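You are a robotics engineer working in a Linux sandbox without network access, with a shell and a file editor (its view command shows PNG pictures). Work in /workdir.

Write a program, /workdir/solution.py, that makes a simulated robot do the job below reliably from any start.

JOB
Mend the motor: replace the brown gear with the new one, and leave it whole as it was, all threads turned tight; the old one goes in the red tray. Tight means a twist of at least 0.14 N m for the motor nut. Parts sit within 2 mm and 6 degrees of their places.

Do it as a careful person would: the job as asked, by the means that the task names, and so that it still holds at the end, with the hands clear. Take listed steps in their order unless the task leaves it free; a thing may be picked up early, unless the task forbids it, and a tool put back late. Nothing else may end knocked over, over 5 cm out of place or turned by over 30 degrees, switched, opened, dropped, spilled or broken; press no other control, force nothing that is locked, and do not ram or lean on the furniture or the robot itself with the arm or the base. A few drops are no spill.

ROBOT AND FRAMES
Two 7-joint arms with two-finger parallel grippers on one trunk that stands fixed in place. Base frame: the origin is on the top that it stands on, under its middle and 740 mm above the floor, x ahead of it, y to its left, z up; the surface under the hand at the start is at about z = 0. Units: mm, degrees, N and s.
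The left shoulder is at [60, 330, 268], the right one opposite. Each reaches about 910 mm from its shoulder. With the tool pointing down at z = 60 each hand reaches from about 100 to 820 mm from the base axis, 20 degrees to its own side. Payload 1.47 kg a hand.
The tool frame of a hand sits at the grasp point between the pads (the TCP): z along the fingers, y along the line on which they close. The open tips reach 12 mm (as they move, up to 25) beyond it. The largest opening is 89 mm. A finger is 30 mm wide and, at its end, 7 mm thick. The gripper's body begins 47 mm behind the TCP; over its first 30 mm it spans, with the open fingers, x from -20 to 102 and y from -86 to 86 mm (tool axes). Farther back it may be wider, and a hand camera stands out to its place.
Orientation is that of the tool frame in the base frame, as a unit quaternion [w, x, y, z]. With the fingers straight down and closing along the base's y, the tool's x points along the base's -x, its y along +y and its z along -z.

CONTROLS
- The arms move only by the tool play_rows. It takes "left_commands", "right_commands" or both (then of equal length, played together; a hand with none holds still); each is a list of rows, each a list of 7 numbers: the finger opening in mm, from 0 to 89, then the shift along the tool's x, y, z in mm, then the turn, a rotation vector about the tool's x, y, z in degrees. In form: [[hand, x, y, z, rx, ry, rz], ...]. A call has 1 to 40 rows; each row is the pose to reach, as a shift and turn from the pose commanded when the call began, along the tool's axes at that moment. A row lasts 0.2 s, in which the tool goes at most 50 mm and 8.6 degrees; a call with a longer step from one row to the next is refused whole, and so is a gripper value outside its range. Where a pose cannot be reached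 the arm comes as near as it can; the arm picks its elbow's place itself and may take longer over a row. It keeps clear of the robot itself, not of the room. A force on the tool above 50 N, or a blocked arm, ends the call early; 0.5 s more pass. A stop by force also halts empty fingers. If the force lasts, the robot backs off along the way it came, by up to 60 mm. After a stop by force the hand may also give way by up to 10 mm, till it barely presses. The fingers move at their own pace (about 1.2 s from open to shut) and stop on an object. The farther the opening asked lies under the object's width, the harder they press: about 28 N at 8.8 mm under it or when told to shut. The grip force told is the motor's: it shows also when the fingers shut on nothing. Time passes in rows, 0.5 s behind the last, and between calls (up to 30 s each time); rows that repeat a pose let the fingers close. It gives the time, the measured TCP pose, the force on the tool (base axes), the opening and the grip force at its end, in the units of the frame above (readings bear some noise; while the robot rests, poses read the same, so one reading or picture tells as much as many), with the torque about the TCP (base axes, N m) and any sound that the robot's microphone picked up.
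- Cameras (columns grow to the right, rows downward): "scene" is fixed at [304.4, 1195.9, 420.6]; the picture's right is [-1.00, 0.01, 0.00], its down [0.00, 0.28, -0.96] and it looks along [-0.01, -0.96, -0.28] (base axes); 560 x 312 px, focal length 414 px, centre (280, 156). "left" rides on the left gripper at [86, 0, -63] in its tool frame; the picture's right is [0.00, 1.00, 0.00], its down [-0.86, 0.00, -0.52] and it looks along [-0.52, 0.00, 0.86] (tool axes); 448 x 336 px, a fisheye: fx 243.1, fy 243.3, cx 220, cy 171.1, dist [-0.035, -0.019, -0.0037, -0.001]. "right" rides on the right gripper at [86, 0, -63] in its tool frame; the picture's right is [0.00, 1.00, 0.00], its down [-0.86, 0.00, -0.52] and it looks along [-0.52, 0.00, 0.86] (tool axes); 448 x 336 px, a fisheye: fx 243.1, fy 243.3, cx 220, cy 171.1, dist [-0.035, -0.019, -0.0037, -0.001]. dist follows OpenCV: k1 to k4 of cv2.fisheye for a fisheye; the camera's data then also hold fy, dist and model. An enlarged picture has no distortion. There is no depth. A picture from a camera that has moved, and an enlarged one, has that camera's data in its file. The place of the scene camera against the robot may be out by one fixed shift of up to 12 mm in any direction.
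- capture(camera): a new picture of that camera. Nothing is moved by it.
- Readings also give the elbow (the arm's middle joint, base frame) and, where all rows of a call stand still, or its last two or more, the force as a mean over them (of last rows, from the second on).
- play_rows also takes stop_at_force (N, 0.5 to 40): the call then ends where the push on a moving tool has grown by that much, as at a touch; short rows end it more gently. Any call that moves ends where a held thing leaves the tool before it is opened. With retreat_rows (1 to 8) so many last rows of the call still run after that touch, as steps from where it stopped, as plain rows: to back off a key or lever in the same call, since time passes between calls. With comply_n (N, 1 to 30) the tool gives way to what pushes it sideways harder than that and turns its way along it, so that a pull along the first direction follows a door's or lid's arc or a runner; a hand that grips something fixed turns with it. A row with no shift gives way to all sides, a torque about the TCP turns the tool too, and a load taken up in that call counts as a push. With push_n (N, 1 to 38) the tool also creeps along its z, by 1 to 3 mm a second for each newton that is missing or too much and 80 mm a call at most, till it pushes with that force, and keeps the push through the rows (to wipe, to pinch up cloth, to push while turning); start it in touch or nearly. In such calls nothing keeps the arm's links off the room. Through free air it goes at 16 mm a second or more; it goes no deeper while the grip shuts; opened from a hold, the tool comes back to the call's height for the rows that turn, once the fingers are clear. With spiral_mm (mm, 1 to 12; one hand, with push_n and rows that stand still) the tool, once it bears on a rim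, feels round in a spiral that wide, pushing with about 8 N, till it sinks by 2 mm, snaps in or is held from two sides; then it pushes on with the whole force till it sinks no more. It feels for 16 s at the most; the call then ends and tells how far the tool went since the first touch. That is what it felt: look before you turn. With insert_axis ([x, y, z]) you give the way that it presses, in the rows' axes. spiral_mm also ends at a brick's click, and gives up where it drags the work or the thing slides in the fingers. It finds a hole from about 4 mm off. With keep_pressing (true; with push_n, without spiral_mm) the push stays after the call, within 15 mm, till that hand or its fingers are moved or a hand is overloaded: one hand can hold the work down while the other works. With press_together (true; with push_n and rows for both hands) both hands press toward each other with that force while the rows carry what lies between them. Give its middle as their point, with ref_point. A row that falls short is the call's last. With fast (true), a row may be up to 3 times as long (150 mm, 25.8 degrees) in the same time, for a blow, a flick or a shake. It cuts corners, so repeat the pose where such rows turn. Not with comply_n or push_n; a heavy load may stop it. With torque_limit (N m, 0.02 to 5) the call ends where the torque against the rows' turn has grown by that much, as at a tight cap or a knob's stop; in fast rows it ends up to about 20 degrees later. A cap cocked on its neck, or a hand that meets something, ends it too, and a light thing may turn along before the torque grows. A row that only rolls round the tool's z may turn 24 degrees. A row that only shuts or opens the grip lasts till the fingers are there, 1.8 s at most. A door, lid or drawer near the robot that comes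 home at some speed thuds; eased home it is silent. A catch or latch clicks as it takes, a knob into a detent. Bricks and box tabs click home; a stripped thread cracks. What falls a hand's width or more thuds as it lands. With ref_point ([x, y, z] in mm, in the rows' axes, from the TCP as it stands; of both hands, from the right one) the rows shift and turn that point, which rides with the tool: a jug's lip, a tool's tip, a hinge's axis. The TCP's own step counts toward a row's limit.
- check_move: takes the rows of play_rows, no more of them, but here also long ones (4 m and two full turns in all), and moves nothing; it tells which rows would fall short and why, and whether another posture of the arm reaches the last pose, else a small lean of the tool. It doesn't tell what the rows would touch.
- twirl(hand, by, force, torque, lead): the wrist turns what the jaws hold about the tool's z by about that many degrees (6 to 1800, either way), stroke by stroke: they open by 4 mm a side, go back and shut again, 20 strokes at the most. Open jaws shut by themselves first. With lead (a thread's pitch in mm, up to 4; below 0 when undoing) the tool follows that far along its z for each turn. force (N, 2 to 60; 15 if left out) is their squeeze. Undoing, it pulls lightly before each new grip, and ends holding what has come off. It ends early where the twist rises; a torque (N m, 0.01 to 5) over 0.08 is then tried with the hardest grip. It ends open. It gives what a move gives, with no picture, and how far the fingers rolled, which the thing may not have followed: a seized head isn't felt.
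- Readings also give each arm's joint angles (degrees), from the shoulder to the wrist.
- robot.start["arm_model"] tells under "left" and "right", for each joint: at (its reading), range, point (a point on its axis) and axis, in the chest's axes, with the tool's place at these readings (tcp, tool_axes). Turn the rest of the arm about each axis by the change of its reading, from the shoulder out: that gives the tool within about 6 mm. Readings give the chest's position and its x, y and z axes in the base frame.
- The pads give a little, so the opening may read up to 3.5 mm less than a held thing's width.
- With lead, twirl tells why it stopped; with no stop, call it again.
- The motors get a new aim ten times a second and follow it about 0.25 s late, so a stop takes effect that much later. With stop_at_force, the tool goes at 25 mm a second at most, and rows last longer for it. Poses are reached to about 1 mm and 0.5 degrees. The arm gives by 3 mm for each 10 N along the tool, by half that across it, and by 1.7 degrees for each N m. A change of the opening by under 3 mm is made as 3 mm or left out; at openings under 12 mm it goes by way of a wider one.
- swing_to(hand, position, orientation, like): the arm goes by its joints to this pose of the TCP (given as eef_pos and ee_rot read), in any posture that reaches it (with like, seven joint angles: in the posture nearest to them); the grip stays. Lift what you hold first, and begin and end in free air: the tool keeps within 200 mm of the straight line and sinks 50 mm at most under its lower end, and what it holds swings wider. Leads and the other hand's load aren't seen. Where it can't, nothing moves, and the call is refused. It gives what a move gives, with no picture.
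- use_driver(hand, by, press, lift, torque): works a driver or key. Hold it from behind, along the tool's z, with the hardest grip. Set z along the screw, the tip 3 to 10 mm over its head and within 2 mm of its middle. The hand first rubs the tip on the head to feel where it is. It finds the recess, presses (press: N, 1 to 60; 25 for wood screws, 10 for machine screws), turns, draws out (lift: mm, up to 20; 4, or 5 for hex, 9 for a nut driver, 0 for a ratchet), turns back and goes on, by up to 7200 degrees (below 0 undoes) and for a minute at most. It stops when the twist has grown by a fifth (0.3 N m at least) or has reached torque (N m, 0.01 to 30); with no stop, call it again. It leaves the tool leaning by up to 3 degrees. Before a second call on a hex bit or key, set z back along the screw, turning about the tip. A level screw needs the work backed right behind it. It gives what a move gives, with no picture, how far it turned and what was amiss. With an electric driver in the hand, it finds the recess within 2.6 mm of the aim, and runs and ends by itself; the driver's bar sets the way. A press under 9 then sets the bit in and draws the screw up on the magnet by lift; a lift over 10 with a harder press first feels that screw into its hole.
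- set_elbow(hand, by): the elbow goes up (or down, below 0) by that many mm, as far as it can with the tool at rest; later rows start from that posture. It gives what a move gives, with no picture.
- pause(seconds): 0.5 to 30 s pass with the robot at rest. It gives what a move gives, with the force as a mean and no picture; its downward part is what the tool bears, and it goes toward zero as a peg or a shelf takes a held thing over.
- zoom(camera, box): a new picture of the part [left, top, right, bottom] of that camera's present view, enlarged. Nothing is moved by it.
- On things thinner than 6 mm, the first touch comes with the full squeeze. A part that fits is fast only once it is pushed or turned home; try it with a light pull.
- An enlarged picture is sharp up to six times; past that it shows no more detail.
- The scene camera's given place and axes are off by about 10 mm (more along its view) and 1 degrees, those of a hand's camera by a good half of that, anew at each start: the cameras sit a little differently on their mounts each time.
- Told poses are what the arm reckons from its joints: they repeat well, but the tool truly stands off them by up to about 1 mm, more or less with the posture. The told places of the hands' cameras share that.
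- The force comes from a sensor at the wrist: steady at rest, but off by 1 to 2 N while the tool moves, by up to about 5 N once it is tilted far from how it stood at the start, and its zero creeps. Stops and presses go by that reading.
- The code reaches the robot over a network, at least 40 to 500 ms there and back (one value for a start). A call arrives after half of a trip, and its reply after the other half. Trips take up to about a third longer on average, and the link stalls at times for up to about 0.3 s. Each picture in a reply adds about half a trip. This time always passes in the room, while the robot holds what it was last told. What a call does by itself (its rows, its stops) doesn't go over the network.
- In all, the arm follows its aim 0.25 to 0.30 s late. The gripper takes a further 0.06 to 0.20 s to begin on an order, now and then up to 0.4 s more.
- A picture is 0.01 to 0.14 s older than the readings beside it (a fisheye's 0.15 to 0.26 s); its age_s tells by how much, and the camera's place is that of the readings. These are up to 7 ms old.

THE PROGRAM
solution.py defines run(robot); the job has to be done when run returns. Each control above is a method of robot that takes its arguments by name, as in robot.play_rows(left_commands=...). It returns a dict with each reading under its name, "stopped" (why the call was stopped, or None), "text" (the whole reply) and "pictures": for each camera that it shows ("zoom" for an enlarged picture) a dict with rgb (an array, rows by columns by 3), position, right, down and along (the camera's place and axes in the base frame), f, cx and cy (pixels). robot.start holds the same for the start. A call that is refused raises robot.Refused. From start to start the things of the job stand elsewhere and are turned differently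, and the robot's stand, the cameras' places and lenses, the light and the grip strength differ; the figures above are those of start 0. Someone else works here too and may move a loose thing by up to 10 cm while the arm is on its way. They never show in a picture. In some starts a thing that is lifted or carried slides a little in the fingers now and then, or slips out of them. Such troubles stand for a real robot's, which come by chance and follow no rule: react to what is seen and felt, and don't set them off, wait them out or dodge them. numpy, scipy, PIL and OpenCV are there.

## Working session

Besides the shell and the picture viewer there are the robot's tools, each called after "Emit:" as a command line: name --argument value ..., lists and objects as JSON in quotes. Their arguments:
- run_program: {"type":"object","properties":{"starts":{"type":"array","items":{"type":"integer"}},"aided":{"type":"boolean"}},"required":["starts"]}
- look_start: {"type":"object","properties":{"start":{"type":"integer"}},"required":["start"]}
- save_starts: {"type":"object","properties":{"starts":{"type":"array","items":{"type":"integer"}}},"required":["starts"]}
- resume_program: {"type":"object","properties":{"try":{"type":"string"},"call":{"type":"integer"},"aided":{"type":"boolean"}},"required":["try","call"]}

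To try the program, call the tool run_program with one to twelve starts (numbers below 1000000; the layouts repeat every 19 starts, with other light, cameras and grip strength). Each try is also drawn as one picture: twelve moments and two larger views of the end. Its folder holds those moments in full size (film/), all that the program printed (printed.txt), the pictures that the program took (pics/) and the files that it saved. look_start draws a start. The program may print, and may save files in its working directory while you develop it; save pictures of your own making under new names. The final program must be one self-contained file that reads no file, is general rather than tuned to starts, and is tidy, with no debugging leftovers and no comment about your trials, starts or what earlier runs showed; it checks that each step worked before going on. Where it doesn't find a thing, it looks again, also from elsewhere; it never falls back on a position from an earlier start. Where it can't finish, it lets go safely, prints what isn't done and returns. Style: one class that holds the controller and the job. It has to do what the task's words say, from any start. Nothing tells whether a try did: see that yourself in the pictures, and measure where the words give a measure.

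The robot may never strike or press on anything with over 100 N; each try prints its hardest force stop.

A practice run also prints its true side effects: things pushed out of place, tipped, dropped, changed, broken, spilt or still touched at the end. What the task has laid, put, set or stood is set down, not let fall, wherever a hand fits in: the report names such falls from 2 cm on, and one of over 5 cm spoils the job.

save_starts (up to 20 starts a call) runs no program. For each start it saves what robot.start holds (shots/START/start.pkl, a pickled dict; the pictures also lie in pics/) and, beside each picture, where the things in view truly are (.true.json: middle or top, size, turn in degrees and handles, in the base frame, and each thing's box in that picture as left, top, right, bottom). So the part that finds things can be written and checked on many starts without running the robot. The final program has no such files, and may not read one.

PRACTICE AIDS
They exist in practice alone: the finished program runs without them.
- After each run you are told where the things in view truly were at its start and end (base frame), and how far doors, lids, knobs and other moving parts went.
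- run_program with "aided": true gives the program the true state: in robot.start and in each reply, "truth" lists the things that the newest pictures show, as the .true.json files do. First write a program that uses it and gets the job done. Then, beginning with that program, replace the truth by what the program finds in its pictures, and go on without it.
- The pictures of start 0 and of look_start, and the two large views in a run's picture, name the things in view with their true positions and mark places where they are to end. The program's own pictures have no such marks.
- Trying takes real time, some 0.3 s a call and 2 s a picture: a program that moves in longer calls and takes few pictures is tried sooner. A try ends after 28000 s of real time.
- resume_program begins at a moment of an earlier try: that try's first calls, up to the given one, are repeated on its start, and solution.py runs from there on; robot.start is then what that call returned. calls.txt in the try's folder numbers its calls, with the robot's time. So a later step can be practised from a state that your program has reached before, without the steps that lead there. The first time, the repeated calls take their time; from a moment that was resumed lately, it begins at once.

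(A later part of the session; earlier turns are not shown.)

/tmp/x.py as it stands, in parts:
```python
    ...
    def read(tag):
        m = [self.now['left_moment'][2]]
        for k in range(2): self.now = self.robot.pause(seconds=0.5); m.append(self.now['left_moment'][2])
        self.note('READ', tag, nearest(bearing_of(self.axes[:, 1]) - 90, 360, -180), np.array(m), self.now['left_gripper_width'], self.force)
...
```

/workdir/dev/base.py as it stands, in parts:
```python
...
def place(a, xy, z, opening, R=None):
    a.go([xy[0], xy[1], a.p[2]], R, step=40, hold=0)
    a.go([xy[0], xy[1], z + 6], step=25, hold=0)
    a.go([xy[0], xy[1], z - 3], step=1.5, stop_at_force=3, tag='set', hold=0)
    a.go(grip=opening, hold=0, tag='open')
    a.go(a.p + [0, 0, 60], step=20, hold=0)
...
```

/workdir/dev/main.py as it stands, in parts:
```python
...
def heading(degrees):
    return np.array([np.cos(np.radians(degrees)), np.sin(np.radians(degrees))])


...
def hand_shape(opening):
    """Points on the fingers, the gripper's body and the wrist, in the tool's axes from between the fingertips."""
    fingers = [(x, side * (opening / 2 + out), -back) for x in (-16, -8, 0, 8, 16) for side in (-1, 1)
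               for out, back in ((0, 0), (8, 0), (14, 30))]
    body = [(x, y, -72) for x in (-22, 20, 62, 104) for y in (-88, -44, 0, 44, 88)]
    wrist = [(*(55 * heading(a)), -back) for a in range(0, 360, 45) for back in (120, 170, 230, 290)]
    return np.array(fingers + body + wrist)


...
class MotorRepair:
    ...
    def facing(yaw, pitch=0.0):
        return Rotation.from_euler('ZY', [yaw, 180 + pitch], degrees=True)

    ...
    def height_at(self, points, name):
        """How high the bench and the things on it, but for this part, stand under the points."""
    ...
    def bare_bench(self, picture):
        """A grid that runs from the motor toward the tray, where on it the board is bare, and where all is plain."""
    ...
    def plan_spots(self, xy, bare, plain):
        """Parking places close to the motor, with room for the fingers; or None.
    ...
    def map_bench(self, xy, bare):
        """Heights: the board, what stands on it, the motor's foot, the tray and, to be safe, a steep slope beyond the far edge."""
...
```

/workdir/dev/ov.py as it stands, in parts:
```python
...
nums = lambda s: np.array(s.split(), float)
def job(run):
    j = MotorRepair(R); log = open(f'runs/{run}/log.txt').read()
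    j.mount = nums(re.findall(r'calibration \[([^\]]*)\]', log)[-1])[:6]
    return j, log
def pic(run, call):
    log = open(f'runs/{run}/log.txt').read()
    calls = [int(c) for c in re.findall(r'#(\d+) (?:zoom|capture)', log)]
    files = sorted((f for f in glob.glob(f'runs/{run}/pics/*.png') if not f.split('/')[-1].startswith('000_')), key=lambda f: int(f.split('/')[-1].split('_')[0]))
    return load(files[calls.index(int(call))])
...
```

```bash
cd /workdir && sed -n 800,1149p dev/main.py; python3 dev/t8.py
```

```text
        That takes a grip along an arm with the camera outward, so any grip first brings it to its parking place.
        """
        self.lying['retainer'], spot, arms = pose, self.spots['retainer'], pose[3] + np.array(THIRDS)
        eyes = pose[:3] + leaning(pose).apply([[*(PIN_CIRCLE * heading(a)), 0] for a in arms])
        grips = [(eye, self.handy(a + 180 + askew, 360, eye)) for askew in (0, 18, -18) for eye, a in zip(eyes, arms)]
        parked = np.linalg.norm(pose[:2] - spot[:2]) < 18
        xy, yaw = self.roomiest('retainer', grips[:3], 360, 28) if parked else self.roomiest('retainer', grips, 180, 28)
        self.grasp('retainer', pose, xy, yaw, width=16, bite=xy[2] - pose[2] - 3)
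        if not parked:
            self.set_down(spot + [0, 0, 11], self.home)
            raise RuntimeError('the upturned retainer had to be moved into the open')
        to_eye = self.facing(yaw).inv().apply(eyes[np.linalg.norm(eyes - xy, axis=1).argmin() - 1] + [0, 0, 1.5] - self.tcp)
        eye, yaw = HANDOVER - [0, PIN_CIRCLE, 0], -150
        self.move(dict(z=240, step=30))
        self.swing(*(eye - self.facing(yaw).apply(to_eye)), yaw)
        try:
            self.now = self.robot.swing_to(hand='right', position=(eye - [0, 85, 0]).tolist(),
                                           orientation=[0.5 ** 0.5, -0.5 ** 0.5, 0, 0], like=[45, -25, 0, 142, 115, 50, -35])
            self.move_right(20, eye - [0, 15, 0] - self.now['right_eef_pos'])
            self.move_right(0)
            if self.now['right_gripper_width'] > 1:
                self.release()
                self.move_right(0, roll=180)
                self.grasp('retainer', np.r_[HANDOVER - [0, 0, 1.5], -90, 0, 0],
                           HANDOVER[:2] - PIN_CIRCLE * heading(yaw), yaw, width=16, bite=-2)
        finally:
            self.move_right(20)
            self.clear_right_hand()
            self.lying['retainer'] = np.r_[HANDOVER[:2], BOARD_Z, 0, 0, 0]
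        raise RuntimeError('the retainer had to be turned over')

    def grope(self, name, xy, yaw, pitch=0.0):
        """Grip a small part however it stands, with the fingertips down on the bench. Tells whether it is held.

        A pitched hand comes and goes slantwise, and grips with the lower corners of its fingers.
        """
        part = PARTS[name]
        clearance = part['radius'] + 55 if pitch else 2 * part['radius'] + 45
        above = dict(xy=xy[:2] + pitch / 6 * heading(yaw), z=self.height_at(xy, name) + clearance)
        outside = dict(xy=xy[:2] + 190 * heading(yaw), z=250) if pitch else above
        self.travel(outside['xy'], outside['z'], yaw, grip=2 * part['radius'] + 15)
        if not pitch or self.move(dict(pitch=pitch), {}) and self.move(dict(above, step=5), stop_at_force=5):
            self.move(dict(z=10, step=5), stop_at_force=4)
            self.move(dict(z=self.tcp[2] + 26.3 - self.reach_of_tips(self.grip)))
            self.move(dict(grip=0))
        if (part['height'] - 3 < self.now['left_gripper_width'] < 2 * part['radius'] + 5
                and self.move(dict(z=self.aim[2] + 20, step=4), stop_at_force=6)):
            self.held, self.offset, self.empty, self.blocked = name, np.array([0, 0, 26.0]), 2.0, []
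        else:
            self.blocked.append(yaw)
            self.open_and_rise(2 * part['radius'])
        if pitch:
            self.move(dict(outside, step=25))
        return bool(self.held)

    def tip_over(self, name, xy, long):
        """Take a small part that leans, stands on its rim or lies by the post, and lay it flat where there is room.

        If there was one to take, the step has to begin anew.
        """
        part = PARTS[name]
        opening, pitch = 2 * part['radius'] + 15, 45 * self.by_post(xy)
        grips = [(np.r_[xy, min(self.height_at(xy, name), BOARD_Z)], self.handy(long - 90, 180, xy))]
        if not self.grope(name, *self.roomiest(name, grips, 15, opening, (0,) if pitch else (0, 6, -6), pitch), pitch):
            return
        self.lift()
        place, yaw = self.roomiest(name, [(place, self.home) for place in self.open_places(name)], 15, opening, pitch=45)
        if abs(self.now['left_gripper_width'] - part['height']) < 2.5:
            self.set_down(place, self.handy(yaw + 90, 180, place))
            self.grope(name, place, yaw)
        if self.held:
            self.travel(place[:2] - 10 * heading(yaw + 180), 65, yaw)
            if not self.move(dict(pitch=45, turn=4), {}, stop_at_force=10):
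                self.blocked.append(yaw)
            self.move(dict(z=BOARD_Z + 15, step=3), stop_at_force=3)
            self.release()
        self.lying[name], self.misses = np.r_[place, 0, 0, 0], []
        raise RuntimeError(f'the {name} had to be laid flat')

    def open_and_rise(self, width):
        self.move(dict(grip=width + 9), dict(z=self.aim[2] + 12, step=6), dict(z=self.aim[2] + 45, step=25))

    def release(self):
        name, self.lying[self.held] = self.held, np.r_[self.tcp + self.hang, self.yaw + self.twist, 0, 0]
        self.held = None
        self.open_and_rise(PARTS[name]['width'])

    def lift(self):
        """Take the held part up, clear of the axle if it is on the motor."""
        clear = AXLE_TOP + 4 - self.hang[2]
        if not self.near_motor(self.aim, 60) or self.aim[2] > clear:
            return
        if self.held == 'nut' and self.near_motor(self.aim, 5):
            self.unscrew()
        elif self.held == 'bearing' and self.near_motor(self.aim, 5):
            self.wring(clear)
        elif not self.move(dict(z=min(self.aim[2] + 55, clear), step=5), stop_at_force=14):
            name = self.held
            self.move(dict(z=self.aim[2] - 25, step=3), stop_at_force=6)
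            self.release()
            raise RuntimeError(f'the {name} was stuck')

    def wring(self, z):
        """Work a tight part along the axle by turning it to and fro, which takes little axial force."""
        start, yaw = self.aim[2], self.yaw
        count = 2 * int(np.ceil(abs(z - start) / 9))
        for i in range(0, count, 2):
            there, back = (start + (z - start) * (i + k) / count for k in (1, 2))
            self.move(dict(z=there, yaw=yaw - 130), dict(z=back, yaw=yaw))
            if self.force[2] > 25:
                return

    def set_down(self, place, yaw):
        """Stand the held part at that place."""
        name = self.held
        self.travel(place[:2] - self.facing(yaw).apply(self.offset)[:2], place[2] + 16 - self.hang[2], yaw)
        self.move(dict(z=self.aim[2] - 36, step=2.5), stop_at_force=3)
        self.release()
        self.lying[name][2] = place[2]
        self.fallen.discard(name)

    def lower_into(self, place):
        """Lower the held part over its axle or pin, feeling for the bore and the mesh."""
        part, hang, yaw = PARTS[self.held], self.hang, self.yaw
        low = place[2] - hang[2]
        floor = max(low, place[2] + part['bite'] + self.reach_of_tips(part['width']) - 1)
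        twists = iter((1, -1, 2, -2, 3) * 2)
        for _ in range(8):
            if self.aim[2] > floor + 1.5:
                self.move(dict(z=low - 1.2, step=5), stop_at_force=10)
            self.note('lowered', self.tcp[2] + hang[2] - place[2])
            if self.tcp[2] < floor + 1.5:
                return
            if abs(self.tcp[2] + hang[2] - part.get('mesh', 0)) < 2.5:
                self.move(dict(z=self.aim[2] + 2), dict(yaw=yaw + next(twists) * (3.5 if part is GEAR else 1.5)))
            else:
                self.move({}, {}, push_n=8, spiral_mm=3)
        raise RuntimeError(f'the {self.held} did not go down')

    def press_home(self, name, place):
        """Press on a part with the fingertips astride its axle, and feel whether it is down in its seat."""
        part = PARTS[name]
        opening = 15 if part['width'] < 30 else 22
        top = place[2] + part['height'] + self.reach_of_tips(opening)
        self.move(dict(xy=place, grip=opening), {}, dict(z=min(self.aim[2], top + 24), step=15))
        self.move(dict(z=top - 14, step=4), stop_at_force=8)
        proud = self.tcp[2] - top
        self.note('proud', name, proud)
        self.move(dict(z=AXLE_TOP + 40, step=20))
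        self.lying[name][:3] = place + [0, 0, max(proud, 0)]
        if abs(proud) > 1.5:
            raise RuntimeError(f'the {name} did not sit in its place')

    def attempt(self, step, *names):
        """Run a step; after a setback, put away what is in the hand and begin the step anew. Tells whether it worked."""
        for tries in range(14):
            try:
                self.put_away()
                if names and not tries:
                    self.overviews[1:], self.misses = [self.overview()], []
                step(*names)
                return True
            except (RuntimeError, ValueError, self.robot.Refused) as setback:
                print('Setback:', setback)
                self.note('SETBACK', str(setback))
        return False

    def put_away(self):
        """Take what the hand holds to the tray or to its parking place."""
        if self.held:
            self.lift()
            place = np.r_[self.find_tray(), BOARD_Z + 4] if self.held == 'brown gear' else self.spots[self.held]
            self.set_down(place, self.grip_yaw(self.held))

    def grip_yaw(self, name):
        """The tool's yaw for a part that is turned as in the motor: flat on its facets, or between the gears."""
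        if PARTS[name] is GEAR:
            return self.handy(self.built_yaw['gear set'], 180, self.motor)
        return self.home + PARTS[name].get('facet', 0)

    def plan_grip(self, name, pose):
        """The place and yaw of the hand for a loose part: flat on its facets, and clear of what is round it."""
        part, yaw = PARTS[name], self.grip_yaw(name)
        if name == 'nut':
            yaw = nearest(pose[3] - 90, 60, yaw)
        elif part['period']:
            yaw += nearest(pose[3] - self.built_yaw[name], part['period'], 0)
        step = 60 if name == 'nut' else int(2 * part.get('facet', 15))
        parked = np.linalg.norm(pose[:2] - self.spots.get(name, self.tray)[:2]) < 8 and not self.blocked
        place = pose[:3] + leaning(pose).apply([0, 0, (part['bite'] + part['height']) / 2])
        place[2] = pose[2] + part['bite']
        return self.roomiest(name, [(place, yaw)], step, part['width'] + 12, (0,) if parked else (0, 8, -8))

    def pick_up(self, name):
        """Take a part that is out of its seat."""
        pose = self.find_loose(name)
        self.grasp(name, pose, *self.plan_grip(name, pose))
        self.lift()

    @staticmethod
    def regrip(xy, yaw):
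        """The legs that let go of the nut, turn back and grip it anew."""
        return [dict(grip=PARTS['nut']['width'] + 9), dict(xy=xy), dict(yaw=yaw), dict(grip=0)]

    def unscrew(self):
        """Undo the held nut by half turns, with a light pull after each, until it lifts off."""
        start = self.handy(self.yaw, 60, self.motor, -100)
        xy, z, legs = self.motor, self.aim[2], self.regrip(self.motor, start) if abs(self.yaw - start) > 1 else []
        for _ in range(24):
            z += PITCH / 2
            self.move(*legs, dict(z=z, yaw=start + 180), dict(z=z + 2.5), {})
            if self.force[2] > -3 and self.move(dict(z=z + 14, step=4), stop_at_force=7):
                self.twist = nearest(self.twist, 60, 90)
                return
            xy = xy + 0.05 * self.force[:2]
            legs = [dict(z=z)] + self.regrip(xy, start)
        self.release()
        raise RuntimeError('the nut did not come off')

    def screw_down(self, start):
        """Run the held nut down its thread by half turns, until it meets the washer."""
        xy, z, legs = self.aim[:2], self.aim[2] - 1, []
        for stroke in range(20):
            z -= PITCH / 2
            near_seat = z + self.hang[2] < PARTS['nut']['seat'] + 1
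            if legs:
                self.move(*legs)
            if not self.move(dict(z=z, yaw=start - 180, turn=9 if near_seat else 23.5), torque_limit=0.12):
                self.note('nut seated', stroke, self.yaw, self.tcp[2] + self.hang[2])
                if self.tighten(xy, start):
                    return True
                start = nearest(self.yaw, 60, start)
            xy = xy + 0.05 * self.force[:2]
            legs = self.regrip(xy, start)
        return False

    def tighten(self, xy, start):
        """Turn on in small steps. Tells whether the twist has reached TIGHT and stays there."""
        yaw = nearest(self.yaw, 60, start - 50)
        self.move(*self.regrip(xy, yaw), {})
        width, twists = self.now['left_gripper_width'], []
        for turned in np.arange(2.5, 60, 2.5):
            self.move(dict(yaw=yaw - turned))
            twists.append(self.now['left_moment'][2])
            if len(twists) > 2 and (np.mean(twists[-3:]) > TIGHT or self.now['left_gripper_width'] > width + 1):
                break
        self.note('twists', twists, self.now['left_gripper_width'] - width)
        return np.mean(twists[-3:]) > 0.8 * TIGHT

    # ------------------------------------------------------------------ the job

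    @staticmethod
    def worn_pin(gears):
        """The place of the pin that the brown gear came on."""
        return gears[:2] + PIN_CIRCLE * heading(gears[3])

    def find_brown_gear(self):
        gears = self.find_in_motor('gear set', self.home)
        picture = self.close_up(gears[:3] + [0, 0, 12], 52)
        brown = [self.brownness(picture, np.r_[gears[:2] + PIN_CIRCLE * heading(gears[3] + a), gears[2]]) for a in THIRDS]
        if max(brown) - np.median(brown) < 0.08:
            raise RuntimeError('no brown gear was found')
        self.built_yaw['gear set'] = gears[3] + THIRDS[int(np.argmax(brown))]
        self.good_gears = [np.r_[gears[:2] + PIN_CIRCLE * heading(self.built_yaw['gear set'] + a), gears[2]] for a in THIRDS[1:]]

    def take_off(self, name):
        """Take a part from the motor to its parking place, or to the tray."""
        part, yaw = PARTS[name], self.grip_yaw(name)
        if name not in self.lying:
            if part is GEAR or name == 'retainer':
                gears = self.find_in_motor('gear set', yaw)
                pose = np.r_[self.worn_pin(gears) if part is GEAR else gears[:2], part['seat'], gears[3:]]
                self.built_yaw[name] = pose[3]
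            elif name == 'nut':
                pose = self.find_in_motor(name, yaw)
                yaw = self.handy(pose[3] - 90, 60, self.motor, -100)
            else:
                pose = self.find_in_motor(name, yaw)
            self.grasp(name, pose, pose, yaw)
            self.put_away()
        self.check_on(name)

    def check_on(self, name):
        """See that a part lies in its parking place or has been set down in the tray; if not, put it there."""
        for _ in range(2):
            pose = self.find_loose(name)
            goal = self.find_tray() if name == 'brown gear' else self.spots[name]
            if np.linalg.norm(pose[:2] - goal[:2]) < 25 and pose[2] < BOARD_Z + 12 and 'brown gear' not in self.fallen:
                return
            self.pick_up(name)
            self.put_away()
        raise RuntimeError(f'the {name} did not stay where it was put')

    def put_on(self, name):
        """Fetch a part, fit it to the motor and feel that it is home."""
        part = PARTS[name]
        yaw = self.handy(self.home, 1, self.motor, 75) if name == 'nut' else self.grip_yaw(name)
        self.pick_up(name)
        under = self.find_in_motor(part['on'], yaw)
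        self.check_hand()
        if name in ('retainer', 'shell'):
            self.move(dict(yaw=nearest((under[3] if name == 'retainer' else self.built_yaw[name]) - self.twist, part['period'], yaw)))
        place = np.r_[self.worn_pin(under) if part is GEAR else under[:2], part['seat']]
        self.move(dict(xy=place[:2] - self.hang[:2], step=20), {})
        done = True
        if name in ('bearing', 'nut'):
            self.move(dict(z=AXLE_TOP - 8 - self.hang[2], step=3), stop_at_force=4)
            self.note('touch', name, self.tcp[2] + self.hang[2])
        if name == 'nut':
            done = self.screw_down(yaw)
        elif name == 'bearing':
            for deeper in (2, 6):
                self.wring(place[2] - self.hang[2] - deeper)
            self.move(dict(z=self.tcp[2]))
        else:
            self.lower_into(place)
        self.release()
        self.press_home(name, place)
        if not done:
            raise RuntimeError('the nut did not turn tight')
        del self.lying[name]

    def withdraw(self):
        """Set down what may still be held, if need be right where it is, and take the hand up."""
        with contextlib.suppress(RuntimeError, self.robot.Refused):
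            self.put_away()
        with contextlib.suppress(RuntimeError, self.robot.Refused):
            if self.held:
                self.move(dict(z=BOARD_Z - self.hang[2], step=5), stop_at_force=4)
                self.release()
        self.move(dict(z=max(self.aim[2], 300), step=30))

    def mend(self):
        covers = ('nut', 'washer', 'shell', 'bearing', 'retainer')
        steps = [(self.clear_right_hand,), (self.find_motor,), (self.survey,), (self.find_new_gear,),
                 *((self.take_off, name) for name in covers),
                 (self.find_brown_gear,), (self.take_off, 'brown gear'), (self.put_on, 'new gear'),
                 *((self.put_on, name) for name in covers[::-1]), (self.check_on, 'brown gear')]
        while steps and self.attempt(*steps[0]):
            steps.pop(0)
        self.withdraw()
        left = [' '.join([step.__name__.replace('_', ' '), *names]) for step, *names in steps]
        print('Not done: ' + ', '.join(left) if left else 'The motor is mended.')

    def note(self, *what):
        pass


def run(robot):
    MotorRepair(robot).mend()
home -133.91 edge 131.99120203641633
washer 144.5 [(-21, 0), (-21, 0), ('grope', 0, 0), ('grope', 0, 0), ('grope', 0, 0)]
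washer -80.5 [(-21, -7), (24, -7), ('grope', 0, -6), ('grope', -45, -4), ('grope', 0, -6)]
bearing 146 [(-14, 0), (-14, 0), ('grope', 0, 6), ('grope', 0, 6), ('grope', 0, 6)]
bearing -82 [(-14, -8), (16, -8), ('grope', -45, -4), ('grope', 45, -4), ('grope', -15, -6)]
nut 143 [(-45, -6), (-45, -6), ('grope', 0, 6), ('grope', 0, 6), ('grope', 0, 6)]
nut -79 [(-165, -8), (-45, -6), ('grope', -15, -6), ('grope', 45, 0), ('grope', -15, -6)]
new gear 151 [(0, 0), (0, 0), ('grope', 0, 0), ('grope', 0, 0), ('grope', 0, 0)]
new gear -87 [(-180, 0), (150, -7), ('grope', 30, -5), ('grope', 0, 0), ('grope', -30, -5)]
```

```bash
cd /workdir && cat > dev/t9.py <<'EOF'
import sys; sys.path.insert(0, 'dev')
from ov import *
run='047_start301'
j, log = job(run)
call, motor, tray, home = re.findall(r'#(\d+) capture[^\n]*\n    survey \[([^\]]*)\] \[([^\]]*)\] (\S+)', log)[0]
j.motor, j.tray, j.home = nums(motor), nums(tray), float(home); j.middle = (j.motor + j.tray[:2]) / 2
p = pic(run, call); xy, bare, plain = j.bare_bench(p); j.spots = j.plan_spots(xy, bare, plain); j.map_bench(xy, bare); j.lying = {}
at = lambda along, far: j.motor + along * heading(45) + far * heading(-45)
for al in (55, 60, 83, 105, 110, 200): print(al, [(f, int(j.relief(at(al, f))[0])) for f in range(126, 180, 3)])
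xy = at(83, 144.5)
for shift in (0, 6, -6, 9):
    yaw = -45; place = np.r_[xy, 0]
    tips = place + np.r_[shift * heading(yaw + 180), 0]
    points = place + j.facing(yaw).apply(hand_shape(40))
    points[points[:, 2] < place[2] + 40] += tips - place
    over = np.maximum(j.height_at(points, 'washer') - points[:, 2], 0)
    print(shift, (tips[:2]-xy) @ heading(-45), over.sum(), over[:30].reshape(5, 6).astype(int).tolist(), over[30:].sum())
EOF
python3 dev/t9.py
```

```text
55 [(126, 12), (129, 12), (132, 12), (135, 12), (138, 0), (141, 0), (144, 0), (147, 0), (150, 0), (153, 0), (156, 0), (159, 0), (162, 0), (165, 0), (168, 0), (171, 0), (174, 131), (177, 143)]
60 [(126, 12), (129, 12), (132, 12), (135, 12), (138, 0), (141, 0), (144, 0), (147, 0), (150, 0), (153, 0), (156, 0), (159, 0), (162, 0), (165, 0), (168, 0), (171, 0), (174, 131), (177, 143)]
83 [(126, 12), (129, 12), (132, 12), (135, 12), (138, 0), (141, 0), (144, 0), (147, 0), (150, 0), (153, 0), (156, 0), (159, 0), (162, 0), (165, 0), (168, 0), (171, 0), (174, 131), (177, 143)]
105 [(126, 12), (129, 12), (132, 12), (135, 12), (138, 0), (141, 0), (144, 0), (147, 0), (150, 0), (153, 0), (156, 0), (159, 0), (162, 0), (165, 0), (168, 0), (171, 0), (174, 131), (177, 143)]
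110 [(126, 12), (129, 12), (132, 12), (135, 0), (138, 0), (141, 0), (144, 0), (147, 0), (150, 0), (153, 0), (156, 0), (159, 0), (162, 0), (165, 0), (168, 0), (171, 119), (174, 131), (177, 155)]
200 [(126, 12), (129, 12), (132, 12), (135, 0), (138, 0), (141, 0), (144, 0), (147, 0), (150, 0), (153, 0), (156, 0), (159, 0), (162, 0), (165, 0), (168, 0), (171, 119), (174, 143), (177, 155)]
0 0.0 619.9999999999959 [[0, 0, 0, 0, 0, 0], [0, 0, 0, 0, 0, 0], [0, 0, 0, 0, 0, 0], [0, 0, 0, 0, 0, 0], [12, 12, 0, 12, 12, 0]] 571.9999999999959
6 -5.9999999999999885 667.9999999999959 [[0, 0, 0, 0, 0, 0], [0, 0, 0, 0, 0, 0], [0, 0, 0, 0, 0, 0], [12, 12, 0, 12, 12, 0], [12, 12, 0, 12, 12, 0]] 571.9999999999959
-6 5.9999999999999885 619.9999999999959 [[0, 0, 0, 0, 0, 0], [0, 0, 0, 0, 0, 0], [0, 0, 0, 0, 0, 0], [0, 0, 0, 0, 0, 0], [12, 12, 0, 12, 12, 0]] 571.9999999999959
9 -8.999999999999993 691.9999999999959 [[0, 0, 0, 0, 0, 0], [0, 0, 0, 0, 0, 0], [12, 12, 0, 0, 0, 0], [12, 12, 0, 12, 12, 0], [12, 12, 0, 12, 12, 0]] 571.9999999999959
```

```bash
cd /workdir && sed -i 's/for x in (-16, -8, 0, 8, 16) for side in (-1, 1)/for x in range(-16, 17, 4) for side in (-1, 1)/' dev/main.py && grep -n "range(-16" dev/main.py && python3 dev/t8.py
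```

```text
50:    fingers = [(x, side * (opening / 2 + out), -back) for x in range(-16, 17, 4) for side in (-1, 1)
home -133.91 edge 131.99120203641633
washer 144.5 [(-21, 0), (-21, 0), ('grope', 0, 6), ('grope', 0, 6), ('grope', 0, 6)]
washer -80.5 [(-21, -7), (24, -7), ('grope', 0, -6), ('grope', 0, -6), ('grope', -45, -4)]
bearing 146 [(-14, 0), (-14, 0), ('grope', 0, 6), ('grope', 0, 6), ('grope', 0, 6)]
bearing -82 [(-14, -8), (16, -8), ('grope', -15, -6), ('grope', 15, -6), ('grope', -45, -4)]
nut 143 [(-45, -6), (-45, -6), ('grope', 0, 6), ('grope', 0, 6), ('grope', 0, 6)]
nut -79 [(-165, -8), (-45, -6), ('grope', -15, -6), ('grope', -15, -6), ('grope', 15, -6)]
new gear 151 [(0, 0), (0, 0), ('grope', 0, 0), ('grope', 0, 0), ('grope', 0, 0)]
new gear -87 [(-180, 0), (150, -7), ('grope', 0, 0), ('grope', 30, -5), ('grope', 0, 0)]
```

```bash
cd /workdir && cat dev/main.py dev/hook.py dev/edge.py | sed "s/print('Setback:', setback)/pass/" > solution.py && python3 -c "import ast;ast.parse(open('solution.py').read())"
```

```text
(no output)
```

Emit:
run_program --starts '[312,311]' --aided true

```text
start 312: the program ran to its end; ended at 1145 s after 506 calls; force stops 0; side effects: none; picture: runs/050_start312/film.png
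truly, at the start (base frame, mm): gear middle [416.0, 426.0, 26.0], turned -135.0 degrees; motor shell middle [227.0, 190.0, 83.0], turned -135.0 degrees; red axle washer middle [227.0, 190.0, 124.0], turned -135.0 degrees; motor nut middle [227.0, 190.0, 134.0], turned -135.0 degrees; red tray top [504.0, 479.0, 16.0], turned -135.0 degrees; hub motor leaflet middle [435.0, 38.0, 133.0], turned -137.0 degrees; motor core middle [227.0, 190.0, 74.0], turned -135.0 degrees; motor parts board middle [373.0, 291.0, 10.0], turned -135.0 degrees; red tray middle [504.0, 479.0, 24.0], turned -135.0 degrees
truly, at the end (base frame, mm): gear middle [416.0, 426.0, 26.0], turned -135.0 degrees; gear middle [220.0, 164.0, 81.0], turned -135.0 degrees; gear middle [253.0, 197.0, 81.0], turned -134.0 degrees; blue gear retainer middle [222.0, 195.0, 94.0], turned -135.0 degrees; axle bearing middle [411.0, 280.0, 16.0], turned -59.0 degrees; motor shell middle [296.0, 478.0, 39.0], turned -135.0 degrees; red axle washer middle [445.0, 315.0, 15.0], turned 9.0 degrees; motor nut middle [374.0, 290.0, 20.0], turned 32.0 degrees; brown gear middle [209.0, 209.0, 81.0], turned -135.0 degrees; red tray top [504.0, 479.0, 16.0], turned -135.0 degrees; motor parts board middle [373.0, 291.0, 10.0], turned -135.0 degrees; hub motor leaflet middle [440.0, 31.0, 133.0], turned -138.0 degrees; motor core middle [227.0, 190.0, 74.0], turned -135.0 degrees; red tray middle [504.0, 479.0, 24.0], turned -135.0 degrees; red plug middle [665.0, 232.0, 6.0], turned 45.0 degrees; red plug middle [694.0, 262.0, 6.0], turned 45.0 degrees
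Not done: take off bearing, take off retainer, find brown gear, take off brown gear, put on new gear, put on retainer, put on bearing, put on shell, put on washer, put on nut, check on brown gear

start 311: the program ran to its end; ended at 1422 s after 755 calls; force stops 0; side effects: none; picture: runs/050_start311/film.png
truly, at the start (base frame, mm): gear middle [451.0, 532.0, 26.0], turned -135.0 degrees; motor shell middle [262.0, 296.0, 83.0], turned -135.0 degrees; red axle washer middle [262.0, 296.0, 124.0], turned -135.0 degrees; motor nut middle [262.0, 296.0, 134.0], turned -135.0 degrees; red tray top [540.0, 585.0, 16.0], turned -135.0 degrees; hub motor leaflet middle [471.0, 155.0, 133.0], turned -135.0 degrees; motor core middle [262.0, 296.0, 74.0], turned -135.0 degrees; motor parts board middle [409.0, 397.0, 10.0], turned -135.0 degrees; red tray middle [540.0, 585.0, 24.0], turned -135.0 degrees
truly, at the end (base frame, mm): gear middle [451.0, 532.0, 26.0], turned -135.0 degrees; gear middle [256.0, 270.0, 81.0], turned -135.0 degrees; gear middle [289.0, 303.0, 81.0], turned -135.0 degrees; blue gear retainer middle [258.0, 301.0, 94.0], turned -135.0 degrees; axle bearing middle [448.0, 386.0, 16.0], turned -6.0 degrees; motor shell middle [279.0, 521.0, 39.0], turned -135.0 degrees; red axle washer middle [465.0, 423.0, 15.0], turned 9.0 degrees; motor nut middle [405.0, 404.0, 20.0], turned 16.0 degrees; brown gear middle [244.0, 315.0, 81.0], turned -135.0 degrees; red tray top [540.0, 585.0, 16.0], turned -135.0 degrees; motor parts board middle [409.0, 397.0, 10.0], turned -135.0 degrees; hub motor leaflet middle [484.0, 141.0, 133.0], turned -137.0 degrees; motor core middle [263.0, 296.0, 74.0], turned -135.0 degrees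; red tray middle [540.0, 585.0, 24.0], turned -135.0 degrees; red plug middle [700.0, 338.0, 6.0], turned 45.0 degrees; red plug middle [730.0, 368.0, 6.0], turned 45.0 degrees
Not done: take off bearing, take off retainer, find brown gear, take off brown gear, put on new gear, put on retainer, put on bearing, put on shell, put on washer, put on nut, check on brown gear
```

```bash
cd /workdir && cp dev/final_v2.py solution.py && grep SETBACK runs/050_*/log.txt | cut -c1-170
```

```text
runs/050_start311/log.txt:    SETBACK PLACED nut [429. 258.] 144.5
runs/050_start311/log.txt:    SETBACK the nut was not found
runs/050_start311/log.txt:    SETBACK RESULT True
runs/050_start311/log.txt:    SETBACK PLACED nut [291. 438.] -80.5
runs/050_start311/log.txt:    SETBACK RESULT True
runs/050_start311/log.txt:    SETBACK harness the washer could not be gripped
runs/050_start311/log.txt:    SETBACK PLACED washer [430. 257.] 146.0
runs/050_start311/log.txt:    SETBACK RESULT True
runs/050_start311/log.txt:    SETBACK PLACED washer [290. 440.] -82.0
runs/050_start311/log.txt:    SETBACK the washer could not be gripped
runs/050_start311/log.txt:    SETBACK the washer could not be gripped
runs/050_start311/log.txt:    SETBACK the washer had to be laid flat
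runs/050_start311/log.txt:    SETBACK RESULT True
runs/050_start311/log.txt:    SETBACK PLACED bearing [431. 256.] 147.5
runs/050_start311/log.txt:    SETBACK the bearing could not be gripped
runs/050_start311/log.txt:    SETBACK the bearing could not be gripped
runs/050_start311/log.txt:    SETBACK the bearing could not be gripped
runs/050_start311/log.txt:    SETBACK the bearing could not be gripped
runs/050_start311/log.txt:    SETBACK the bearing had to be laid flat
runs/050_start311/log.txt:    SETBACK RESULT True
runs/050_start312/log.txt:    SETBACK PLACED nut [392. 152.] 144.5
runs/050_start312/log.txt:    SETBACK the nut had to be laid flat
runs/050_start312/log.txt:    SETBACK RESULT True
runs/050_start312/log.txt:    SETBACK PLACED nut [254. 332.] -80.5
runs/050_start312/log.txt:    SETBACK the nut had to be laid flat
runs/050_start312/log.txt:    SETBACK RESULT True
runs/050_start312/log.txt:    SETBACK harness the washer slipped out of the fingers
runs/050_start312/log.txt:    SETBACK PLACED washer [393. 151.] 146.0
runs/050_start312/log.txt:    SETBACK the washer could not be gripped
runs/050_start312/log.txt:    SETBACK the washer could not be gripped
runs/050_start312/log.txt:    SETBACK the washer had to be laid flat
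runs/050_start312/log.txt:    SETBACK RESULT True
runs/050_start312/log.txt:    SETBACK PLACED washer [253. 333.] -82.0
runs/050_start312/log.txt:    SETBACK the washer could not be gripped
runs/050_start312/log.txt:    SETBACK the washer could not be gripped
runs/050_start312/log.txt:    SETBACK the washer had to be laid flat
runs/050_start312/log.txt:    SETBACK RESULT True
runs/050_start312/log.txt:    SETBACK PLACED bearing [394. 150.] 147.5
runs/050_start312/log.txt:    SETBACK the bearing could not be gripped
runs/050_start312/log.txt:    SETBACK the bearing could not be gripped
runs/050_start312/log.txt:    SETBACK the bearing had to be laid flat
runs/050_start312/log.txt:    SETBACK RESULT True
```

```bash
cd /workdir && cp dev/main.py dev/main_v9.py && python3 dev/build.py && cp solution.py dev/final_v3.py && md5sum solution.py && diff dev/final_v2.py solution.py; grep -n "note(\|open(\|truth" solution.py; wc -l solution.py
```

```text
1131 lines; longest 134 ; over 135: 0
472de99d2d00e07d6eb34063c94c22b5  solution.py
50c50
<     fingers = [(x, side * (opening / 2 + out), -back) for x in (-16, -8, 0, 8, 16) for side in (-1, 1)
---
>     fingers = [(x, side * (opening / 2 + out), -back) for x in range(-16, 17, 4) for side in (-1, 1)
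305c305
<         Earlier grips are preferred; so are small shifts along the pads and few steps off the usual yaw.
---
>         Earlier grips are preferred; so are few steps off the usual yaw. Shifts along the pads make room for the fingers.
313c313,314
<                 points = tips + self.facing(yaw, pitch).apply(hand_shape(opening))
---
>                 points = place + self.facing(yaw, pitch).apply(hand_shape(opening))
>                 points[points[:, 2] < place[2] + 40] += tips - place
536c537,538
<         slope = 6 * (self.far_side(xy) - self.far_side(xy[bare]).max() - 22)
---
>         beyond = self.far_side(xy) - self.far_side(xy[bare]).max()
>         slope = 6 * (beyond - 22) * (beyond > 40)
850c852
<         grips = [(np.r_[xy, BOARD_Z], self.handy(long - 90, 180, xy))]
---
>         grips = [(np.r_[xy, min(self.height_at(xy, name), BOARD_Z)], self.handy(long - 90, 180, xy))]
941c943
<         for tries in range(10):
---
>         for tries in range(14):
1130 solution.py
```

Emit:
run_program --starts '[320,321,322,323,324,325,326,327,328,329]'

```text
start 320: the program ran to its end; ended at 726 s after 323 calls; force stops 0; side effects: none; picture: runs/051_start320/film.png
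truly, at the start (base frame, mm): gear middle [416.0, 426.0, 26.0], turned -135.0 degrees; motor shell middle [227.0, 190.0, 83.0], turned -135.0 degrees; red axle washer middle [227.0, 190.0, 124.0], turned -135.0 degrees; motor nut middle [227.0, 190.0, 134.0], turned -135.0 degrees; red tray top [504.0, 479.0, 16.0], turned -135.0 degrees; hub motor leaflet middle [438.0, 40.0, 133.0], turned -136.0 degrees; motor parts board middle [373.0, 291.0, 10.0], turned -135.0 degrees; red tray middle [504.0, 479.0, 24.0], turned -135.0 degrees; motor core middle [227.0, 190.0, 74.0], turned -135.0 degrees
truly, at the end (base frame, mm): motor shell middle [227.0, 190.0, 83.0], turned -135.0 degrees; red axle washer middle [227.0, 190.0, 124.0], turned -134.0 degrees; motor nut middle [227.0, 190.0, 134.0], turned 28.0 degrees; brown gear middle [509.0, 480.0, 22.0], turned 17.0 degrees; red tray top [508.0, 481.0, 16.0], turned -133.0 degrees; red tray middle [508.0, 481.0, 24.0], turned -133.0 degrees; motor parts board middle [373.0, 291.0, 10.0], turned -135.0 degrees
Setback: the brown gear slipped out of the fingers
Setback: the brown gear could not be gripped
The motor is mended.

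start 321: the program ran to its end; ended at 585 s after 288 calls; force stops 0; side effects: none; picture: runs/051_start321/film.png
truly, at the start (base frame, mm): gear middle [416.0, 497.0, 26.0], turned -135.0 degrees; motor shell middle [227.0, 261.0, 83.0], turned -135.0 degrees; red axle washer middle [227.0, 261.0, 124.0], turned -135.0 degrees; motor nut middle [227.0, 261.0, 134.0], turned -135.0 degrees; red tray top [504.0, 550.0, 16.0], turned -135.0 degrees; hub motor leaflet middle [458.0, 135.0, 133.0], turned -134.0 degrees; motor parts board middle [373.0, 362.0, 10.0], turned -135.0 degrees; motor core middle [227.0, 261.0, 74.0], turned -135.0 degrees; red tray middle [504.0, 550.0, 24.0], turned -135.0 degrees
truly, at the end (base frame, mm): motor shell middle [228.0, 262.0, 83.0], turned -135.0 degrees; red axle washer middle [227.0, 261.0, 124.0], turned -135.0 degrees; motor nut middle [227.0, 261.0, 134.0], turned 45.0 degrees; brown gear middle [506.0, 549.0, 22.0], turned -135.0 degrees; red tray top [504.0, 550.0, 16.0], turned -135.0 degrees; red tray middle [504.0, 550.0, 24.0], turned -135.0 degrees; motor parts board middle [373.0, 362.0, 10.0], turned -135.0 degrees
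The motor is mended.

start 322: the program ran to its end; ended at 530 s after 299 calls; force stops 0; side effects: none; picture: runs/051_start322/film.png
truly, at the start (base frame, mm): gear middle [416.0, 426.0, 26.0], turned -135.0 degrees; motor shell middle [227.0, 190.0, 83.0], turned -135.0 degrees; red axle washer middle [227.0, 190.0, 124.0], turned -135.0 degrees; motor nut middle [227.0, 190.0, 134.0], turned -135.0 degrees; red tray top [504.0, 479.0, 16.0], turned -135.0 degrees; hub motor leaflet middle [441.0, 39.0, 133.0], turned -137.0 degrees; red tray middle [504.0, 479.0, 24.0], turned -135.0 degrees; motor parts board middle [373.0, 291.0, 10.0], turned -135.0 degrees; motor core middle [227.0, 190.0, 74.0], turned -135.0 degrees
truly, at the end (base frame, mm): gear middle [208.0, 209.0, 81.0], turned -135.0 degrees; gear middle [220.0, 164.0, 81.0], turned -135.0 degrees; gear middle [253.0, 197.0, 81.0], turned -134.0 degrees; blue gear retainer middle [223.0, 195.0, 94.0], turned -135.0 degrees; axle bearing middle [227.0, 191.0, 122.0], turned -135.0 degrees; motor shell middle [295.0, 478.0, 39.0], turned -134.0 degrees; red axle washer middle [448.0, 316.0, 15.0], turned -134.0 degrees; motor nut middle [369.0, 297.0, 20.0], turned 17.0 degrees; brown gear middle [505.0, 480.0, 22.0], turned -135.0 degrees; red tray top [504.0, 479.0, 16.0], turned -135.0 degrees; motor core middle [227.0, 190.0, 74.0], turned -135.0 degrees; hub motor leaflet middle [441.0, 39.0, 133.0], turned -137.0 degrees; motor parts board middle [373.0, 291.0, 10.0], turned -135.0 degrees
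Setback: the bearing did not sit in its place
Setback: the bearing was stuck
Setback: the bearing was stuck
Setback: the bearing was stuck
Setback: the bearing was stuck
Setback: the bearing was stuck
Setback: the bearing was stuck
Setback: the bearing was stuck
Setback: the bearing was stuck
Setback: the bearing was stuck
Setback: the bearing was stuck
Setback: the bearing was stuck
Setback: the bearing was stuck
Setback: the bearing was stuck
Not done: put on bearing, put on shell, put on washer, put on nut, check on brown gear

start 323: the program ran to its end; ended at 687 s after 287 calls; force stops 0; side effects: none; picture: runs/051_start323/film.png
truly, at the start (base frame, mm): gear middle [416.0, 497.0, 26.0], turned -135.0 degrees; motor shell middle [227.0, 261.0, 83.0], turned -135.0 degrees; red axle washer middle [227.0, 261.0, 124.0], turned -135.0 degrees; motor nut middle [227.0, 261.0, 134.0], turned -135.0 degrees; red tray top [504.0, 550.0, 16.0], turned -135.0 degrees; motor parts board middle [373.0, 362.0, 10.0], turned -135.0 degrees; hub motor leaflet middle [363.0, 42.0, 133.0], turned -134.0 degrees; motor core middle [227.0, 261.0, 74.0], turned -135.0 degrees; red tray middle [504.0, 550.0, 24.0], turned -135.0 degrees
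truly, at the end (base frame, mm): motor shell middle [226.0, 260.0, 83.0], turned -135.0 degrees; red axle washer middle [226.0, 260.0, 124.0], turned -136.0 degrees; motor nut middle [227.0, 261.0, 134.0], turned 45.0 degrees; brown gear middle [505.0, 550.0, 22.0], turned -135.0 degrees; red tray top [504.0, 549.0, 16.0], turned -135.0 degrees; red tray middle [504.0, 549.0, 24.0], turned -135.0 degrees; motor parts board middle [373.0, 362.0, 10.0], turned -135.0 degrees; hub motor leaflet middle [363.0, 42.0, 133.0], turned -134.0 degrees
The motor is mended.

start 324: the program ran to its end; ended at 652 s after 288 calls; force stops 0; side effects: none; picture: runs/051_start324/film.png
truly, at the start (base frame, mm): gear middle [416.0, 426.0, 26.0], turned -135.0 degrees; motor shell middle [227.0, 190.0, 83.0], turned -135.0 degrees; red axle washer middle [227.0, 190.0, 124.0], turned -135.0 degrees; motor nut middle [227.0, 190.0, 134.0], turned -135.0 degrees; red tray top [504.0, 479.0, 16.0], turned -135.0 degrees; hub motor leaflet middle [441.0, 59.0, 133.0], turned -134.0 degrees; motor core middle [227.0, 190.0, 74.0], turned -135.0 degrees
truly, at the end (base frame, mm): motor shell middle [228.0, 190.0, 83.0], turned -135.0 degrees; red axle washer middle [228.0, 190.0, 124.0], turned -135.0 degrees; motor nut middle [227.0, 190.0, 134.0], turned 30.0 degrees; brown gear middle [505.0, 479.0, 22.0], turned -135.0 degrees; red tray top [504.0, 479.0, 16.0], turned -135.0 degrees; red tray middle [504.0, 479.0, 24.0], turned -135.0 degrees; motor parts board middle [373.0, 292.0, 10.0], turned -135.0 degrees
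The motor is mended.

start 325: the program ran to its end; ended at 582 s after 286 calls; force stops 0; side effects: none; picture: runs/051_start325/film.png
truly, at the start (base frame, mm): gear middle [416.0, 426.0, 26.0], turned -135.0 degrees; motor shell middle [227.0, 190.0, 83.0], turned -135.0 degrees; red axle washer middle [227.0, 190.0, 124.0], turned -135.0 degrees; motor nut middle [227.0, 190.0, 134.0], turned -135.0 degrees; red tray top [504.0, 479.0, 16.0], turned -135.0 degrees; hub motor leaflet middle [435.0, 57.0, 133.0], turned -135.0 degrees; red tray middle [504.0, 479.0, 24.0], turned -135.0 degrees; motor core middle [227.0, 190.0, 74.0], turned -135.0 degrees; motor parts board middle [373.0, 291.0, 10.0], turned -135.0 degrees
truly, at the end (base frame, mm): motor shell middle [227.0, 190.0, 83.0], turned -135.0 degrees; red axle washer middle [227.0, 190.0, 124.0], turned -135.0 degrees; motor nut middle [227.0, 190.0, 134.0], turned 28.0 degrees; brown gear middle [506.0, 480.0, 22.0], turned -135.0 degrees; red tray top [504.0, 479.0, 16.0], turned -135.0 degrees; red tray middle [504.0, 479.0, 24.0], turned -135.0 degrees; motor parts board middle [373.0, 291.0, 10.0], turned -135.0 degrees
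The motor is mended.

start 326: the program ran to its end; ended at 660 s after 309 calls; force stops 0; side effects: none; picture: runs/051_start326/film.png
truly, at the start (base frame, mm): gear middle [416.0, 426.0, 26.0], turned -135.0 degrees; motor shell middle [227.0, 190.0, 83.0], turned -135.0 degrees; red axle washer middle [227.0, 190.0, 124.0], turned -135.0 degrees; motor nut middle [227.0, 190.0, 134.0], turned -135.0 degrees; red tray top [504.0, 479.0, 16.0], turned -135.0 degrees; hub motor leaflet middle [446.0, 43.0, 133.0], turned -134.0 degrees; red tray middle [504.0, 479.0, 24.0], turned -135.0 degrees; motor core middle [227.0, 190.0, 74.0], turned -135.0 degrees
truly, at the end (base frame, mm): motor shell middle [228.0, 190.0, 83.0], turned -135.0 degrees; red axle washer middle [228.0, 190.0, 124.0], turned -133.0 degrees; motor nut middle [228.0, 190.0, 134.0], turned 30.0 degrees; brown gear middle [504.0, 479.0, 22.0], turned -135.0 degrees; red tray top [504.0, 479.0, 16.0], turned -135.0 degrees; red tray middle [504.0, 479.0, 24.0], turned -135.0 degrees; motor parts board middle [374.0, 291.0, 10.0], turned -135.0 degrees
Setback: the retainer could not be gripped
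Setback: the retainer slipped out of the fingers
The motor is mended.

start 327: the program ran to its end; ended at 2866 s after 1830 calls; force stops 0; side effects: none; picture: runs/051_start327/film.png
truly, at the start (base frame, mm): gear middle [451.0, 532.0, 26.0], turned -135.0 degrees; motor shell middle [262.0, 296.0, 83.0], turned -135.0 degrees; red axle washer middle [262.0, 296.0, 124.0], turned -135.0 degrees; motor nut middle [262.0, 296.0, 134.0], turned -135.0 degrees; red tray top [540.0, 585.0, 16.0], turned -135.0 degrees; hub motor leaflet middle [412.0, 98.0, 133.0], turned -135.0 degrees; motor parts board middle [409.0, 397.0, 10.0], turned -135.0 degrees; red tray middle [540.0, 585.0, 24.0], turned -135.0 degrees; motor core middle [262.0, 296.0, 74.0], turned -135.0 degrees
truly, at the end (base frame, mm): gear middle [451.0, 532.0, 26.0], turned -135.0 degrees; motor shell middle [262.0, 296.0, 83.0], turned -135.0 degrees; red axle washer middle [262.0, 296.0, 125.0], turned -135.0 degrees; motor nut middle [551.0, 327.0, 8.0], turned 146.0 degrees; red tray top [540.0, 585.0, 16.0], turned -135.0 degrees; motor core middle [262.0, 296.0, 74.0], turned -135.0 degrees; motor parts board middle [409.0, 397.0, 10.0], turned -135.0 degrees
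Setback: the nut slipped out of the fingers
Setback: the nut had to be laid flat
Setback: the nut had to be laid flat
Setback: the nut slipped out of the fingers
Setback: the nut was not found
Setback: the nut was not found
Setback: the nut was not found
Setback: the nut was not found
Setback: the nut was not found
Setback: the nut was not found
Setback: the nut was not found
Setback: the nut was not found
Setback: the nut was not found
Setback: the nut was not found
Not done: take off nut, take off washer, take off shell, take off bearing, take off retainer, find brown gear, take off brown gear, put on new gear, put on retainer, put on bearing, put on shell, put on washer, put on nut, check on brown gear

start 328: the program ran to its end; ended at 611 s after 288 calls; force stops 0; side effects: none; picture: runs/051_start328/film.png
truly, at the start (base frame, mm): gear middle [486.0, 426.0, 26.0], turned -135.0 degrees; motor shell middle [298.0, 190.0, 83.0], turned -135.0 degrees; red axle washer middle [298.0, 190.0, 124.0], turned -135.0 degrees; motor nut middle [298.0, 190.0, 134.0], turned -135.0 degrees; red tray top [575.0, 479.0, 16.0], turned -135.0 degrees; hub motor leaflet middle [501.0, 34.0, 133.0], turned -135.0 degrees; red tray middle [575.0, 479.0, 24.0], turned -135.0 degrees; motor core middle [298.0, 190.0, 74.0], turned -135.0 degrees; motor parts board middle [444.0, 291.0, 10.0], turned -135.0 degrees
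truly, at the end (base frame, mm): motor shell middle [299.0, 190.0, 83.0], turned -135.0 degrees; red axle washer middle [298.0, 190.0, 124.0], turned -135.0 degrees; motor nut middle [298.0, 190.0, 134.0], turned 39.0 degrees; brown gear middle [576.0, 479.0, 22.0], turned -135.0 degrees; red tray top [575.0, 479.0, 16.0], turned -135.0 degrees; red tray middle [575.0, 479.0, 24.0], turned -135.0 degrees; motor parts board middle [444.0, 291.0, 10.0], turned -135.0 degrees
The motor is mended.

start 329: the program ran to its end; ended at 691 s after 298 calls; force stops 0; side effects: none; picture: runs/051_start329/film.png
truly, at the start (base frame, mm): gear middle [451.0, 532.0, 26.0], turned -135.0 degrees; motor shell middle [262.0, 296.0, 83.0], turned -135.0 degrees; red axle washer middle [262.0, 296.0, 124.0], turned -135.0 degrees; motor nut middle [262.0, 296.0, 134.0], turned -135.0 degrees; red tray top [539.0, 585.0, 16.0], turned -135.0 degrees; hub motor leaflet middle [486.0, 171.0, 133.0], turned -135.0 degrees; motor core middle [262.0, 296.0, 74.0], turned -135.0 degrees; motor parts board middle [409.0, 398.0, 10.0], turned -135.0 degrees
truly, at the end (base frame, mm): motor shell middle [263.0, 296.0, 83.0], turned -135.0 degrees; red axle washer middle [263.0, 296.0, 124.0], turned -134.0 degrees; motor nut middle [263.0, 296.0, 134.0], turned 60.0 degrees; brown gear middle [541.0, 585.0, 22.0], turned -135.0 degrees; red tray top [540.0, 585.0, 16.0], turned -135.0 degrees; red tray middle [540.0, 585.0, 24.0], turned -135.0 degrees; motor parts board middle [409.0, 398.0, 10.0], turned -135.0 degrees
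Setback: the retainer could not be gripped
The motor is mended.
```

```bash
cd /workdir && ls runs/051_start322 && wc -l runs/051_start322/calls.txt && sed -n 185,240p runs/051_start322/calls.txt | cut -c1-260
```

```text
calls.txt
film
film.png
pics
printed.txt
solution.py
299 runs/051_start322/calls.txt
185 360.0 s play_rows
186 363.0 s play_rows
187 366.0 s play_rows
188 369.0 s play_rows
189 372.0 s play_rows
190 372.8 s play_rows
191 374.8 s play_rows
192 376.4 s play_rows
193 378.5 s play_rows
194 379.5 s play_rows
195 381.6 s play_rows
196 381.6 s zoom
197 382.9 s play_rows
198 386.0 s play_rows
199 387.4 s play_rows
200 388.6 s play_rows
201 389.5 s play_rows
202 391.5 s play_rows
203 393.1 s play_rows
204 393.2 s zoom
205 394.5 s play_rows
206 397.5 s play_rows
207 398.9 s play_rows
208 400.0 s play_rows
209 401.0 s play_rows
210 403.0 s play_rows
211 404.6 s play_rows
212 404.7 s zoom
213 406.0 s play_rows
214 409.0 s play_rows
215 410.4 s play_rows
216 411.5 s play_rows
217 412.6 s play_rows
218 414.6 s play_rows
219 416.2 s play_rows
220 416.3 s zoom
221 417.6 s play_rows
222 420.6 s play_rows
223 422.0 s play_rows
224 423.1 s play_rows
225 424.1 s play_rows
226 426.1 s play_rows
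227 427.7 s play_rows
228 427.8 s zoom
229 429.1 s play_rows
230 432.1 s play_rows
231 433.5 s play_rows
232 434.6 s play_rows
233 435.7 s play_rows
234 437.7 s play_rows
235 439.3 s play_rows
236 439.3 s zoom
237 440.7 s play_rows
238 443.7 s play_rows
239 445.1 s play_rows
240 446.2 s play_rows
```

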